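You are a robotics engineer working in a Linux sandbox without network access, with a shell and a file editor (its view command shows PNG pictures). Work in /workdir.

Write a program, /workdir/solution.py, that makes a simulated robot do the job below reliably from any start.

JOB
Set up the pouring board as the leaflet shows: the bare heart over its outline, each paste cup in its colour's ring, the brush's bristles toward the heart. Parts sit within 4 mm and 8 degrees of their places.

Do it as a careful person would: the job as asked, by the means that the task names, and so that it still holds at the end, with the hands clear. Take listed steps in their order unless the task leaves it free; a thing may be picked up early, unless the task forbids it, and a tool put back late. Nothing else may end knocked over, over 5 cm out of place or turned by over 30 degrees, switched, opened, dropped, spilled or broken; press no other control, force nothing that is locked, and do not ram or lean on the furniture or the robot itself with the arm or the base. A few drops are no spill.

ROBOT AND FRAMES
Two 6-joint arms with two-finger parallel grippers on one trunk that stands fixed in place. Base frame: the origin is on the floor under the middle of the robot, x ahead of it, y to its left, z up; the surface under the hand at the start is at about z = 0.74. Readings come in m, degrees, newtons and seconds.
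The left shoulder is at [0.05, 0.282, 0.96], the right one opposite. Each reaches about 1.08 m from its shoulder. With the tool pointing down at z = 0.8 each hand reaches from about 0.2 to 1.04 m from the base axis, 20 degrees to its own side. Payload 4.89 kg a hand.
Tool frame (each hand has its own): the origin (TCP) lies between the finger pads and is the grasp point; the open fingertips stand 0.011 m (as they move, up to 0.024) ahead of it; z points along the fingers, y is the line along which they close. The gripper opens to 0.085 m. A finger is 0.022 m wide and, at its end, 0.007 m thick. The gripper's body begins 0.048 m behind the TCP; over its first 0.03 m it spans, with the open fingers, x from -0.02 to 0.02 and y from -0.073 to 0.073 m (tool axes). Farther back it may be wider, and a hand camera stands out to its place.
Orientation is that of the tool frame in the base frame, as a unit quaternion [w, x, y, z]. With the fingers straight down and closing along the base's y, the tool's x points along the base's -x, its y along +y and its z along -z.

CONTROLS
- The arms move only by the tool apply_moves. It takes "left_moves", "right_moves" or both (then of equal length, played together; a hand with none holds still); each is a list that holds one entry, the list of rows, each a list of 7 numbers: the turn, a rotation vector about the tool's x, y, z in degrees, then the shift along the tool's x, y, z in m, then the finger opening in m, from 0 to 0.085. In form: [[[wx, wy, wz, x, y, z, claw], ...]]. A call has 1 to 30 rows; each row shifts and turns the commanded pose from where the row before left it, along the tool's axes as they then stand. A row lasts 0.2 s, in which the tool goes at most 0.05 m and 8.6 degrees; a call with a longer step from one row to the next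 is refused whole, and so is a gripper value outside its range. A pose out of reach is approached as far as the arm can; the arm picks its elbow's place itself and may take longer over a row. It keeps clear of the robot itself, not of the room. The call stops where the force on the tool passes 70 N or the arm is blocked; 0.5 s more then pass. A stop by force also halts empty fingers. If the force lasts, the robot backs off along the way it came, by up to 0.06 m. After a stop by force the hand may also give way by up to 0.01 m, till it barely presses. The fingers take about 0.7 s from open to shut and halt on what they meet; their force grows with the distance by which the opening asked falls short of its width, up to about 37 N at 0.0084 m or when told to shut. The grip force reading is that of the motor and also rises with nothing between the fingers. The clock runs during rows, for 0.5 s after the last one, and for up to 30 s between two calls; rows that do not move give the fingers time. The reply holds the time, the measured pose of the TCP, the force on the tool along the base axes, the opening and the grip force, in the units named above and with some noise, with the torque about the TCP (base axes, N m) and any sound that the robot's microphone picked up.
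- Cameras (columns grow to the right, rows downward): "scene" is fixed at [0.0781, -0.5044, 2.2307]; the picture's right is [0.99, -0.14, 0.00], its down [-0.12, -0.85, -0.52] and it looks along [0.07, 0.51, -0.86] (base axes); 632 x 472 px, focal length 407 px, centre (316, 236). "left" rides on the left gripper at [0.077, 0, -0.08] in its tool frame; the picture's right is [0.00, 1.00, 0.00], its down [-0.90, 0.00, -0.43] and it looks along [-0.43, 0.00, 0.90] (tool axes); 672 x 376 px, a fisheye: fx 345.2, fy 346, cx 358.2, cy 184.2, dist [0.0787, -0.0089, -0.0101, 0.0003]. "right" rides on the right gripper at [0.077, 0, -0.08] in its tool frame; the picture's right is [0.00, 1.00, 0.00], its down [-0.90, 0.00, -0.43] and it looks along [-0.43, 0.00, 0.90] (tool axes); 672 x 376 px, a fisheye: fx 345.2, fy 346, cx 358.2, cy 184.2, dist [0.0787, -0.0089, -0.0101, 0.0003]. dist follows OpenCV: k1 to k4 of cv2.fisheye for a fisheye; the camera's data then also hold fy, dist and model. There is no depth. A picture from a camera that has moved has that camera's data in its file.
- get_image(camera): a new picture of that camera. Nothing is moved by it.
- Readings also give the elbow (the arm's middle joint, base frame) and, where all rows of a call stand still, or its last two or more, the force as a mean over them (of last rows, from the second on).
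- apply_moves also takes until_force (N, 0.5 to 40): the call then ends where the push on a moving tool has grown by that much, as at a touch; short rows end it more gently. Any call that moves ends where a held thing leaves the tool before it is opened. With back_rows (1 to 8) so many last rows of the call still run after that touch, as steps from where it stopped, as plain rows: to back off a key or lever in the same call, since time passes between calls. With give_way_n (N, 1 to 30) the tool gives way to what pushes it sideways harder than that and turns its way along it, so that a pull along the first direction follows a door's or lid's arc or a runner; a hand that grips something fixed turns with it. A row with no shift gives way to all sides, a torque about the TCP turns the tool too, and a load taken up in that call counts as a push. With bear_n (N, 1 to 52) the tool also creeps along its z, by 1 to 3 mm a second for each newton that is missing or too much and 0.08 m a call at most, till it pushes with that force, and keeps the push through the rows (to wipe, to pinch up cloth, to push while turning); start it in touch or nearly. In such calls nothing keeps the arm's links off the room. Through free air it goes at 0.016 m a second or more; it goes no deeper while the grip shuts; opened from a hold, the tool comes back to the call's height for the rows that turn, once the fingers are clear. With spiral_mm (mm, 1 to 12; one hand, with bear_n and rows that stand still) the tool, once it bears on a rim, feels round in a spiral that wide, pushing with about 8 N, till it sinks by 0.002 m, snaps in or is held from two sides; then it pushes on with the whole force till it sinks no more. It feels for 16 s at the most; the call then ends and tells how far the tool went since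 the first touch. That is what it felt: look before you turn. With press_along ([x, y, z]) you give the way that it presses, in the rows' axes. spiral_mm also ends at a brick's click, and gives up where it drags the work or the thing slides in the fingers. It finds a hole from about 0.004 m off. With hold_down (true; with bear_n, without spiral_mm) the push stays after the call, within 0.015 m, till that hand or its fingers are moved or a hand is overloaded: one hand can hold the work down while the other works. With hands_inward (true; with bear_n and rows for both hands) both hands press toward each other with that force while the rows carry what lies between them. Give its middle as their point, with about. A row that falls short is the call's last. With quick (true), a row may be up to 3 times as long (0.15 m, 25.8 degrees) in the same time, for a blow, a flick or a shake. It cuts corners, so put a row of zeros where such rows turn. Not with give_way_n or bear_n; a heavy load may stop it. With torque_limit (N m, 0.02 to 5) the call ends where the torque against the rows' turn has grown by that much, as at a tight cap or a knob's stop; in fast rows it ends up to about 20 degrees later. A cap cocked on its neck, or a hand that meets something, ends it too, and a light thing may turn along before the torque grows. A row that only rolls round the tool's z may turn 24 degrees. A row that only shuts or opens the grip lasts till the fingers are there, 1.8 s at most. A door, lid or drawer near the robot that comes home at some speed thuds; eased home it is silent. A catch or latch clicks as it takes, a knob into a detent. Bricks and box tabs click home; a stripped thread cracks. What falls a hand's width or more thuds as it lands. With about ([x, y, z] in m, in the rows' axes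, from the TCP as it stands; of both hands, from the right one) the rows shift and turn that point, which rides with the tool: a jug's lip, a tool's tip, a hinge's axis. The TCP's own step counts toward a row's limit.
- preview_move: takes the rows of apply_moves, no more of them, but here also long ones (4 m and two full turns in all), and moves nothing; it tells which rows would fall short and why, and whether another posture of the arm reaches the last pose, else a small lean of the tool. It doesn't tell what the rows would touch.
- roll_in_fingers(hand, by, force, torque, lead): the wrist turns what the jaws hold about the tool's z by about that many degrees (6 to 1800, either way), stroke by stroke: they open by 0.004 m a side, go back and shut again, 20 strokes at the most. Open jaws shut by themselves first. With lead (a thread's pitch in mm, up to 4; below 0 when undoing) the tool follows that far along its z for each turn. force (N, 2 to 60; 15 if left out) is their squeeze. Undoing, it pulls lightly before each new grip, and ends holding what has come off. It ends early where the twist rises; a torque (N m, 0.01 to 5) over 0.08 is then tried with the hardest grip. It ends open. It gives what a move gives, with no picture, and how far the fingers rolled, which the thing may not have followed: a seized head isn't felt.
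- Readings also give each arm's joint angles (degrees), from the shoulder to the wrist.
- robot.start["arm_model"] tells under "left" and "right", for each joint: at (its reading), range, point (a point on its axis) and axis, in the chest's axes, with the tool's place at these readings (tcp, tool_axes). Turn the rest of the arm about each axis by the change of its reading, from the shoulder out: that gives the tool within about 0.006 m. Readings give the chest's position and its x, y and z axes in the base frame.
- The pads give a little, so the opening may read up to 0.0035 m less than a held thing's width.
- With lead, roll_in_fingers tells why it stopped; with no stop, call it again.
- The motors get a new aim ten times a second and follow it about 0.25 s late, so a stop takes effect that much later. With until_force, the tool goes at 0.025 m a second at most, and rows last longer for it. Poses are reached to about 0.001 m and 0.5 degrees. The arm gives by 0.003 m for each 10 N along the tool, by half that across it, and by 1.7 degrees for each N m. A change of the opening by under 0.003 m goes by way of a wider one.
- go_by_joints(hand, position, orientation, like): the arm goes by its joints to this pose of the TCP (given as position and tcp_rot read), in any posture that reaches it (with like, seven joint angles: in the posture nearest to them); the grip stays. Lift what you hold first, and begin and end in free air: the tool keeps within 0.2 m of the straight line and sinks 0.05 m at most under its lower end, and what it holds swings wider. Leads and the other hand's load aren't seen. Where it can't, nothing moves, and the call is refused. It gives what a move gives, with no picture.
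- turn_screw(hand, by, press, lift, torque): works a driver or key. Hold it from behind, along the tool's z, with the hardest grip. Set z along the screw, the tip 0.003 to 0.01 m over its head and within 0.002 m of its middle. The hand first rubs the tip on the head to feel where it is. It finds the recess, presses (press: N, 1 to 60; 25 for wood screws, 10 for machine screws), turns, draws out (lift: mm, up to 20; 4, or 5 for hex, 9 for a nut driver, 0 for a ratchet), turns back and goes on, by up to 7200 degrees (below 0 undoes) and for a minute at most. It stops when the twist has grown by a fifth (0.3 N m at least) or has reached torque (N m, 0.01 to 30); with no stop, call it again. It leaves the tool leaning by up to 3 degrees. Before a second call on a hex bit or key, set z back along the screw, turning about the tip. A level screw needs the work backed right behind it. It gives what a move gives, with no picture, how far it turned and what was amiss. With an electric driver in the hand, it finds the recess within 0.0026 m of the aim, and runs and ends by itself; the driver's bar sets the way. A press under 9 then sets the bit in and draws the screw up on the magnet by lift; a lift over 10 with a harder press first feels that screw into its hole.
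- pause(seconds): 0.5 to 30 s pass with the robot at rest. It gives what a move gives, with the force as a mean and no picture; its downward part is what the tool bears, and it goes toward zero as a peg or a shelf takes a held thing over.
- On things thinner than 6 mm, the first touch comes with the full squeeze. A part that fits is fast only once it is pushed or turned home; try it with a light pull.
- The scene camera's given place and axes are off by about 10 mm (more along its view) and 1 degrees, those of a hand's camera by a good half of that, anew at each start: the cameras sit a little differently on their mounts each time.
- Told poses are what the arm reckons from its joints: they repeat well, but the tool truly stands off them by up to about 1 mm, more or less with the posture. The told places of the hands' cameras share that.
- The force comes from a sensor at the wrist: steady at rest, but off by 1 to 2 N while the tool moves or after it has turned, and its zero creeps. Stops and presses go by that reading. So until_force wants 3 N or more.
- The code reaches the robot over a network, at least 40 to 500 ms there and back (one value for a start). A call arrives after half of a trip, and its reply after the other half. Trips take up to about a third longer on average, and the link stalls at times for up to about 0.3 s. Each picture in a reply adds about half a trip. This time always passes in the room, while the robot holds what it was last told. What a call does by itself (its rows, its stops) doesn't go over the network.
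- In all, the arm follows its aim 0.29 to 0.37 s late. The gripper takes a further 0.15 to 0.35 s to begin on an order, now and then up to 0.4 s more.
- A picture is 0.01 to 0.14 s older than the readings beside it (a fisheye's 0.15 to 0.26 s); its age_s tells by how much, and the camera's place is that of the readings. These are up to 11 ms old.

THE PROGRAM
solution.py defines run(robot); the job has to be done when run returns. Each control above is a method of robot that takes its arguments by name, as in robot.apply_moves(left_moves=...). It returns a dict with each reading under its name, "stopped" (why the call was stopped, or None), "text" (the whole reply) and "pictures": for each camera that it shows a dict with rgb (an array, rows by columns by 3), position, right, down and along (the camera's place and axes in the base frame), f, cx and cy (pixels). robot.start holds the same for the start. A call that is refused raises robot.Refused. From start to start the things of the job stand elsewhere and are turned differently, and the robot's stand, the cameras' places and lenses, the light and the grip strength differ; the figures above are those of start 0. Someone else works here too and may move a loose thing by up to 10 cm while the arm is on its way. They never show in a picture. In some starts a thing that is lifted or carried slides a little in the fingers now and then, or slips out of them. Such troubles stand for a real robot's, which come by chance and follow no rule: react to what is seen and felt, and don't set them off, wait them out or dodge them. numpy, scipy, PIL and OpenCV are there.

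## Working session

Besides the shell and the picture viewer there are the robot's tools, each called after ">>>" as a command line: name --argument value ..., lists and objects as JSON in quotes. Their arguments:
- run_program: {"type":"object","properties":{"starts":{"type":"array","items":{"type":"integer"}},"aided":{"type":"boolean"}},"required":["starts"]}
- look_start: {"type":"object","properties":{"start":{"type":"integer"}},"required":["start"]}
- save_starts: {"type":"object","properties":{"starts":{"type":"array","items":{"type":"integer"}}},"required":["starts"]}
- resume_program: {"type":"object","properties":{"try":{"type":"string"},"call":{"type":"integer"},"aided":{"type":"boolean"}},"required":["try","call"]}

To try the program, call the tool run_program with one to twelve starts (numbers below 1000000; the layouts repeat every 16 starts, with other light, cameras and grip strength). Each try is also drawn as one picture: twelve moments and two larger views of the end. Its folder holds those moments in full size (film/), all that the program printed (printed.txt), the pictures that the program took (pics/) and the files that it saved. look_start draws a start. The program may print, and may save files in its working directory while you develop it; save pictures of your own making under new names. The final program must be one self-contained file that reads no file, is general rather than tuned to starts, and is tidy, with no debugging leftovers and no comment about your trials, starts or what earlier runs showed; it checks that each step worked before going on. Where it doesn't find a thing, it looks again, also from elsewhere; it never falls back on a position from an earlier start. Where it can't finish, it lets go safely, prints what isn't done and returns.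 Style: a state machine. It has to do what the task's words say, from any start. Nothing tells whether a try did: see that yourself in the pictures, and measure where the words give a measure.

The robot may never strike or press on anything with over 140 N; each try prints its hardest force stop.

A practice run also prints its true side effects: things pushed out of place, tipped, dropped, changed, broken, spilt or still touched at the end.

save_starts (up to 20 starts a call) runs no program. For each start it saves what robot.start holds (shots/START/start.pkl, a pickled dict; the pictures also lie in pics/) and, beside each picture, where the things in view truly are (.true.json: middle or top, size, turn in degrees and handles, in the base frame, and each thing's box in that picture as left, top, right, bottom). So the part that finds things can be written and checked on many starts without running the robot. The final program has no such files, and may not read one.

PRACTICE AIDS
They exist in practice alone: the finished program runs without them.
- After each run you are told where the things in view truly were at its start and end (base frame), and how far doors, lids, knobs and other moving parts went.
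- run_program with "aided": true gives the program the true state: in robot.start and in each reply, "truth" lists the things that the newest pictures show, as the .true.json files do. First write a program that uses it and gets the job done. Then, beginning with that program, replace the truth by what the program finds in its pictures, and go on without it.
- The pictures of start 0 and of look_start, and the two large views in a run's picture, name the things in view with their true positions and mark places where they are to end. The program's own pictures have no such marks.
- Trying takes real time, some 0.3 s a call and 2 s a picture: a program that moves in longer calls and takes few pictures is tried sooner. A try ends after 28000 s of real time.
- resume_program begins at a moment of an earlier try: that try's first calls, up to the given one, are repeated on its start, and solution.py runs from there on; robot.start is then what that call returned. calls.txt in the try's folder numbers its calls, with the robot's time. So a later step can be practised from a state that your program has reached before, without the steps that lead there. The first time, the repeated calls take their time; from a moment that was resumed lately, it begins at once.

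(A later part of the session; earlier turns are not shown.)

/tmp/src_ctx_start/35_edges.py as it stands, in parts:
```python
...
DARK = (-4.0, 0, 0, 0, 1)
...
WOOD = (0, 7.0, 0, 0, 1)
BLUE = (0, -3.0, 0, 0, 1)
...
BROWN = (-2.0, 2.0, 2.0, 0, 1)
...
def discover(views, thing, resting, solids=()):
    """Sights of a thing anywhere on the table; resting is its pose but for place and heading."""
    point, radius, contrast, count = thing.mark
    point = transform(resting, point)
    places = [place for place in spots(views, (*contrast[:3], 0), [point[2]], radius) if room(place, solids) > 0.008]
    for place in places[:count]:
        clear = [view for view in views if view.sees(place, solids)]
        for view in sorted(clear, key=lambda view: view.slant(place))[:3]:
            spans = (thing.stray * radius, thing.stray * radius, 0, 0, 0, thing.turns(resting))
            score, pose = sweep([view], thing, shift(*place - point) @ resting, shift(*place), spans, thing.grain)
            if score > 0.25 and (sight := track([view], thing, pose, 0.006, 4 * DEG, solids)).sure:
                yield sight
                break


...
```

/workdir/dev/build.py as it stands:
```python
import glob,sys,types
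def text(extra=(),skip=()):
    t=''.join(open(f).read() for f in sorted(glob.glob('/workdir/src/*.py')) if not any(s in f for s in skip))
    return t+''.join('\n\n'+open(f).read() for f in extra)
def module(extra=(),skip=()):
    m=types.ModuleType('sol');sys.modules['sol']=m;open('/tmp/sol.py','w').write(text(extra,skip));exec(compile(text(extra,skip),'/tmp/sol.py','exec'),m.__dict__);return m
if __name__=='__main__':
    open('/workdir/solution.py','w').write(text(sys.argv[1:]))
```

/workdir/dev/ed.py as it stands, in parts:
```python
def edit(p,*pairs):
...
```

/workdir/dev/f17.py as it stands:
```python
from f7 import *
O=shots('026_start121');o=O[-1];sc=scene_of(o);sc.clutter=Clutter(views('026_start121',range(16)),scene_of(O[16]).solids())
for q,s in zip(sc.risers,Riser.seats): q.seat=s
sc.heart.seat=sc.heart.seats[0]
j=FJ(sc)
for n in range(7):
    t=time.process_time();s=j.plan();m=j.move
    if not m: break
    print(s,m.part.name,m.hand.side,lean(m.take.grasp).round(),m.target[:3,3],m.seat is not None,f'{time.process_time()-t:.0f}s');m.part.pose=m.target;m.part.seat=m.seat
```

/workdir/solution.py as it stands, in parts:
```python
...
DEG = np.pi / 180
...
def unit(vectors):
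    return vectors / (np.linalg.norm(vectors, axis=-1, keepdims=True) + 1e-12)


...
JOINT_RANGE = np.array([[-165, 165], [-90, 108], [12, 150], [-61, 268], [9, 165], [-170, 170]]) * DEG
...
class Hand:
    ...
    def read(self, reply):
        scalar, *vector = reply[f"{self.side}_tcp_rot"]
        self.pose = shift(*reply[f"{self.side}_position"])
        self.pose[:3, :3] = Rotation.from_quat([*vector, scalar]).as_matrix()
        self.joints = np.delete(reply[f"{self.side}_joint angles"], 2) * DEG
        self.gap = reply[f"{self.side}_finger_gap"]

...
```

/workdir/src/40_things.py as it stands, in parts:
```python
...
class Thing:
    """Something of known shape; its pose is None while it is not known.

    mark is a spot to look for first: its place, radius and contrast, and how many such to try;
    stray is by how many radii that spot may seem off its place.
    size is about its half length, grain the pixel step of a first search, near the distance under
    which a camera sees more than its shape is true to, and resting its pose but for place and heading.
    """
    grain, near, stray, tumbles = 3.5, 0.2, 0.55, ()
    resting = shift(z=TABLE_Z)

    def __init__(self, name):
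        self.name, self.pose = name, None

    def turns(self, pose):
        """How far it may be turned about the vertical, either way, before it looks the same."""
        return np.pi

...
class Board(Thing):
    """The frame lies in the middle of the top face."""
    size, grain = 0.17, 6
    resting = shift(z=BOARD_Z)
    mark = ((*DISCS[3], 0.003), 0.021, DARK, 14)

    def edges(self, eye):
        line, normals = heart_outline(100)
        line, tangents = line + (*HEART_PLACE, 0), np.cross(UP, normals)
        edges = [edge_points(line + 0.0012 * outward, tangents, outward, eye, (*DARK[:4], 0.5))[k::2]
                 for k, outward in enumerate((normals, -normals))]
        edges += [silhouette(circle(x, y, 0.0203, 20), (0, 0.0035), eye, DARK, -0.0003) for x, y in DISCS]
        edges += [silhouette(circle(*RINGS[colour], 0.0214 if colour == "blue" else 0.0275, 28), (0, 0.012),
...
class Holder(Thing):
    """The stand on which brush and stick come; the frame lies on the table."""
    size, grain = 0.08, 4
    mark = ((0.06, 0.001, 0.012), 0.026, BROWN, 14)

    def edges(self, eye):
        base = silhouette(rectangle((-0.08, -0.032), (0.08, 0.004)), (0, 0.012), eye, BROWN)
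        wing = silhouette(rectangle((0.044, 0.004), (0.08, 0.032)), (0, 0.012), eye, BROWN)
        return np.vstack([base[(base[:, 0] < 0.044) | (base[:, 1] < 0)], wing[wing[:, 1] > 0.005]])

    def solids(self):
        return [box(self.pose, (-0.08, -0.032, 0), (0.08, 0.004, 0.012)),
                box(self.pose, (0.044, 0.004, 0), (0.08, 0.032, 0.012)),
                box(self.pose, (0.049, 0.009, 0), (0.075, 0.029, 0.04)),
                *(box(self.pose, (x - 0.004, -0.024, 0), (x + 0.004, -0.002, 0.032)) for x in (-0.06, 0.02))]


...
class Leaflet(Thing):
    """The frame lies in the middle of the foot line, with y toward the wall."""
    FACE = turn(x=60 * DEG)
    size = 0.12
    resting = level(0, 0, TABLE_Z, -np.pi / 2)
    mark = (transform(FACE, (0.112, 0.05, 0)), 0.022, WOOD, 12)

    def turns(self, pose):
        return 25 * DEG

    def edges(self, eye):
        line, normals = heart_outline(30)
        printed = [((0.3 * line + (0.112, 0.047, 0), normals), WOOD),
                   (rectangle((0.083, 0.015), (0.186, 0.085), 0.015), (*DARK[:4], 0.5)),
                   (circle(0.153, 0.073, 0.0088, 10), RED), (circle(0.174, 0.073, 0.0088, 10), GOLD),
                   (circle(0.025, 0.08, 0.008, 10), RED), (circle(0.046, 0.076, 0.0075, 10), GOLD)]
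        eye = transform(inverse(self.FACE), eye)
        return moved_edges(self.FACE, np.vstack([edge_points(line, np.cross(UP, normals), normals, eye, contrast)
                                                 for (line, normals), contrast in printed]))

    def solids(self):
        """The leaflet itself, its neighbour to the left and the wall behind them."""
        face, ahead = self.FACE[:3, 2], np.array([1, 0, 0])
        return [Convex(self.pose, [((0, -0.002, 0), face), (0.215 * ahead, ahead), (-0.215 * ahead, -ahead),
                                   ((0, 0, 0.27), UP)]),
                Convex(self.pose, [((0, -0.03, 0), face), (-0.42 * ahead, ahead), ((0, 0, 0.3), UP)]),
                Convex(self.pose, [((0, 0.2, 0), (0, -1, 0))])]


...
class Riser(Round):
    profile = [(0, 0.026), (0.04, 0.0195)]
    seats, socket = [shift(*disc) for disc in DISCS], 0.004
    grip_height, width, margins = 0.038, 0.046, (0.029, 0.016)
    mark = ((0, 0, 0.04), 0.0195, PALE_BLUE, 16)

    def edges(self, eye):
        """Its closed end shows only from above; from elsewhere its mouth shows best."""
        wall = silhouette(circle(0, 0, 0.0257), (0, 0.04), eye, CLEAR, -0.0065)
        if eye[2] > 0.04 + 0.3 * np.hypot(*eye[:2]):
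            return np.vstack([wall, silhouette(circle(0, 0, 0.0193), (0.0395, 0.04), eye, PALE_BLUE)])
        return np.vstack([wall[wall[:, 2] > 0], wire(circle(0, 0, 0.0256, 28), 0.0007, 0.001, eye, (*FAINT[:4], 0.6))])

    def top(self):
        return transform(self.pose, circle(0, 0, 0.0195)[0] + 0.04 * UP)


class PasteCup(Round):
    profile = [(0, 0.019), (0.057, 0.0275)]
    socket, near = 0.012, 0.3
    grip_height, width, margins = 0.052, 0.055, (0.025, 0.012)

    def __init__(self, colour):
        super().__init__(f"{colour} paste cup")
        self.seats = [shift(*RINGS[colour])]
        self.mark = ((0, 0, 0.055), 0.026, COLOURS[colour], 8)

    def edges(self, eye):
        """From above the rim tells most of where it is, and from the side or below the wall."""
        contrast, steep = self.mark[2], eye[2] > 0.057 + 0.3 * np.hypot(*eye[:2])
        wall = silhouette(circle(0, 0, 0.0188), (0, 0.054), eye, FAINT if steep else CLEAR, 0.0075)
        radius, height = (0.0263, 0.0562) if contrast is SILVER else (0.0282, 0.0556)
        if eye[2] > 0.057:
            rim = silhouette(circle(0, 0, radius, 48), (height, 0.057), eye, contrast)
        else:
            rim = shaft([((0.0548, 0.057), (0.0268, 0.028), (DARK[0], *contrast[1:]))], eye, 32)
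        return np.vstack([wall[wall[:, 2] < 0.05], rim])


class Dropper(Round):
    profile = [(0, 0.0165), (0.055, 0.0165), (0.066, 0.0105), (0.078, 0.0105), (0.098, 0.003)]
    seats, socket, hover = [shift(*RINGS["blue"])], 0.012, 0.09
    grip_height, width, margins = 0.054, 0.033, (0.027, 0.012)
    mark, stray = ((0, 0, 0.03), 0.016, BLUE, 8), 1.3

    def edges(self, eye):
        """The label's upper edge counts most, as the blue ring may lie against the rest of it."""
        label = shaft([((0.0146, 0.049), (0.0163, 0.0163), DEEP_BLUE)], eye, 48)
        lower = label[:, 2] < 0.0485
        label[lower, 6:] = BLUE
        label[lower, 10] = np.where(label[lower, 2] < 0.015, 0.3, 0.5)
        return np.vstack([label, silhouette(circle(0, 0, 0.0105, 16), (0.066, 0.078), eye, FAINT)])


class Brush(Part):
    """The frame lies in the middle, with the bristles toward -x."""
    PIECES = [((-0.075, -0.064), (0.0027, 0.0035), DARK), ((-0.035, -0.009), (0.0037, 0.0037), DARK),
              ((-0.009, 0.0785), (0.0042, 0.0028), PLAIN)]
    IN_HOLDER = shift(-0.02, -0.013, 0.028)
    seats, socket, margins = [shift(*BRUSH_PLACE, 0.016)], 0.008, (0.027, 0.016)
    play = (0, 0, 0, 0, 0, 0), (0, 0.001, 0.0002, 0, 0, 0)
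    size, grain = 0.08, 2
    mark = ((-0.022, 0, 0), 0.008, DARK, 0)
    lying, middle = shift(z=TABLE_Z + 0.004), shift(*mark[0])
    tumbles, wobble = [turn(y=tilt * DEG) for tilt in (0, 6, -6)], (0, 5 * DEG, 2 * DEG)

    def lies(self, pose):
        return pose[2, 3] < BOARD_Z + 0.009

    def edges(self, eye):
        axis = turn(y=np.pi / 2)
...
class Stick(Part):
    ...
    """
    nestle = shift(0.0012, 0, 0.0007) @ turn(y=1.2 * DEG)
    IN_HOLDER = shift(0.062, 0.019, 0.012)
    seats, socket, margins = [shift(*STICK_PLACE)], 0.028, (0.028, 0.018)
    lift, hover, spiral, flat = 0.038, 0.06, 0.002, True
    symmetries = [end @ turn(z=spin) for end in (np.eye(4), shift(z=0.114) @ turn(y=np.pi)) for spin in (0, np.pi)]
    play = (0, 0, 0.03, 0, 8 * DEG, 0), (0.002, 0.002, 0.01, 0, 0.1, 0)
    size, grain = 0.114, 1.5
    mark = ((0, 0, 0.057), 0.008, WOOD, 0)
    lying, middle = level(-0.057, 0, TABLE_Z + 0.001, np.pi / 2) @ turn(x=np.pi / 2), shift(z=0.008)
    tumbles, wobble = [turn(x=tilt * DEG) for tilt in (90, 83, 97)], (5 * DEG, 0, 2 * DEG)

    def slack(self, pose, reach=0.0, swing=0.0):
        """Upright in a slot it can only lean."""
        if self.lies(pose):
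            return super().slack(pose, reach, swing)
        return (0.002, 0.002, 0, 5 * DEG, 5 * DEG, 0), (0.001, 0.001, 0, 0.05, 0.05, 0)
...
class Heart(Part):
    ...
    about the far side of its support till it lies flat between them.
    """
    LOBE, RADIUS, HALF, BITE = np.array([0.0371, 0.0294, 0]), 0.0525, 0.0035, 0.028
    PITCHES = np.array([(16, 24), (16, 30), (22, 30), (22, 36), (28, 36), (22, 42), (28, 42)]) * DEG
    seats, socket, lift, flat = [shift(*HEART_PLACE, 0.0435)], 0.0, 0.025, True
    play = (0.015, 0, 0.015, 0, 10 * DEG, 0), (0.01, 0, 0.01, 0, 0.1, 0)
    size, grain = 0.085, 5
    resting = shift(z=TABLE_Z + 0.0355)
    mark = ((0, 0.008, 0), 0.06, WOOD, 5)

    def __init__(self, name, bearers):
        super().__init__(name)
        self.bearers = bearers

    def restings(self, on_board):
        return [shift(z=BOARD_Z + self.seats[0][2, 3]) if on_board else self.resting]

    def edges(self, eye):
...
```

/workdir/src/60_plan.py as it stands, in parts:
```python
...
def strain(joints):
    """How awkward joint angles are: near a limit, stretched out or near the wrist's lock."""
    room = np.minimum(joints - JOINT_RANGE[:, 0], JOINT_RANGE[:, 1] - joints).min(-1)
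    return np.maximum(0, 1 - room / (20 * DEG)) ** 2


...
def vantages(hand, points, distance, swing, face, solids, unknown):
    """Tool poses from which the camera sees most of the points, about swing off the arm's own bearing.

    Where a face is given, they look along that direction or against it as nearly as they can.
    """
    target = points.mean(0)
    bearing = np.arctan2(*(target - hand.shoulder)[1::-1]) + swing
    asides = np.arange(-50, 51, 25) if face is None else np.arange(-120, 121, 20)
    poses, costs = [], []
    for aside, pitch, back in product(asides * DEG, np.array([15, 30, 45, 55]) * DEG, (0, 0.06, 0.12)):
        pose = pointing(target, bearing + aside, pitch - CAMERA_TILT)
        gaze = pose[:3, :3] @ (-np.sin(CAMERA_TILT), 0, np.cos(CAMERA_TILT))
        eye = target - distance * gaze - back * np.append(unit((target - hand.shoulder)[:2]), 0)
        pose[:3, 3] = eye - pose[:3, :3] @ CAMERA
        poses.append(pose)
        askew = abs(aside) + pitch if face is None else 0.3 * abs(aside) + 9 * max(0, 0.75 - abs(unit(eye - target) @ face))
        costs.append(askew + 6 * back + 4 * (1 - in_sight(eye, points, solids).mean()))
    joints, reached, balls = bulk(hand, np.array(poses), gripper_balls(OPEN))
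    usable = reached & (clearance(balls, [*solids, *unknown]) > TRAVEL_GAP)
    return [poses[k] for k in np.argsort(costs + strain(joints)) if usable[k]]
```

```bash
cd /workdir; cat > /tmp/e1.py <<'EOF'
import sys; sys.path.insert(0,'dev')
from ed import edit
edit('40_things.py',
("""    mark is a spot to look for first: its place, radius and contrast, and how many such to try;
    stray is by how many radii that spot may seem off its place.
""","""    mark is a spot to look for first: its place, radius and contrast.  So many lookalikes of that
    spot are tried, and stray is by how many radii it may seem off its place.
"""),
("    grain, near, stray, tumbles = 3.5, 0.2, 0.55, ()\n","    lookalikes, stray, grain, near, tumbles = 16, 0.55, 3.5, 0.2, ()\n"),
("0.021, DARK, 14)","0.021, DARK)"),("0.026, BROWN, 14)","0.026, BROWN)"),("0.022, WOOD, 12)","0.022, WOOD)"),
("PALE_BLUE, 16)","PALE_BLUE)"),("COLOURS[colour], 8)","COLOURS[colour])"),
("    socket, near = 0.012, 0.3\n","    socket, near, lookalikes = 0.012, 0.3, 8\n"),
("    mark, stray = ((0, 0, 0.03), 0.016, BLUE, 8), 1.3\n","    mark, lookalikes, stray = ((0, 0, 0.03), 0.016, BLUE), 8, 1.3\n"),
("0.008, DARK, 0)","0.008, DARK)"),("0.008, WOOD, 0)","0.008, WOOD)"),
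("    mark = ((0, 0.008, 0), 0.06, WOOD, 5)\n","    mark, lookalikes = ((0, 0.008, 0), 0.06, WOOD), 5\n"))
edit('35_edges.py',("point, radius, contrast, count = thing.mark","point, radius, contrast = thing.mark"),("places[:count]","places[:thing.lookalikes]"))
edit('60_plan.py',
("""        askew = abs(aside) + pitch if face is None else 0.3 * abs(aside) + 9 * max(0, 0.75 - abs(unit(eye - target) @ face))
""","""        if face is None:
            askew = abs(aside) + pitch
        else:
            askew = 0.3 * abs(aside) + 9 * max(0, 0.75 - abs(unit(eye - target) @ face))
"""),
("""    room = np.minimum(joints - JOINT_RANGE[:, 0], JOINT_RANGE[:, 1] - joints).min(-1)
    return np.maximum(0, 1 - room / (20 * DEG)) ** 2""","""    spare = np.minimum(joints - JOINT_RANGE[:, 0], JOINT_RANGE[:, 1] - joints).min(-1)
    return np.maximum(0, 1 - spare / (20 * DEG)) ** 2"""))
EOF
python /tmp/e1.py; python dev/build.py; cat > dev/unused.py <<'EOF'
import ast,collections,re
src=open('/workdir/solution.py').read();T=ast.parse(src);D=set();U=collections.Counter()
for n in ast.walk(T):
    if isinstance(n,(ast.FunctionDef,ast.ClassDef)): D.add(n.name)
    if isinstance(n,ast.Name): D.add(n.id) if isinstance(n.ctx,ast.Store) else U.update([n.id])
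    if isinstance(n,ast.Attribute): D.add(n.attr) if isinstance(n.ctx,ast.Store) else U.update([n.attr])
    if isinstance(n,ast.alias): D.add(n.asname or n.name)
print('never read:',sorted(d for d in D if not U[d]))
for f in ast.walk(T):
    if isinstance(f,ast.FunctionDef):
        L={n.id for n in ast.walk(f) if isinstance(n,ast.Name) and isinstance(n.ctx,ast.Load)}
        S={n.id for n in ast.walk(f) if isinstance(n,ast.Name) and isinstance(n.ctx,ast.Store)}|{a.arg for a in f.args.args}
        x=S-L-{'self','_'}
        if x: print(f.name,f.lineno,x)
print([ (i+1,len(l)) for i,l in enumerate(src.split('\n')) if len(l)>120], len(src.split('\n')))
EOF
python dev/unused.py
```

```text
never read: ['_', 'aim', 'carry', 'check', 'finish', 'inspect', 'plan', 'recover', 'search', 'set_down', 'survey']
turns 729 {'pose'}
has_room 742 {'pose', 'solids'}
turns 832 {'pose'}
restings 952 {'on_board'}
stances 1191 {'taking'}
[] 2022
```

```bash
cd /workdir; python dev/build.py dev/spy.py; cd dev; python f17.py | head -3
```

```text
State.APPROACH dropper right 0.0 [ 0.58  -0.048  0.74 ] False 3s
State.APPROACH silver paste cup right 54.0 [0.779 0.098 0.754] True 0s
State.APPROACH gold paste cup left 0.0 [0.851 0.028 0.754] True 1s
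```

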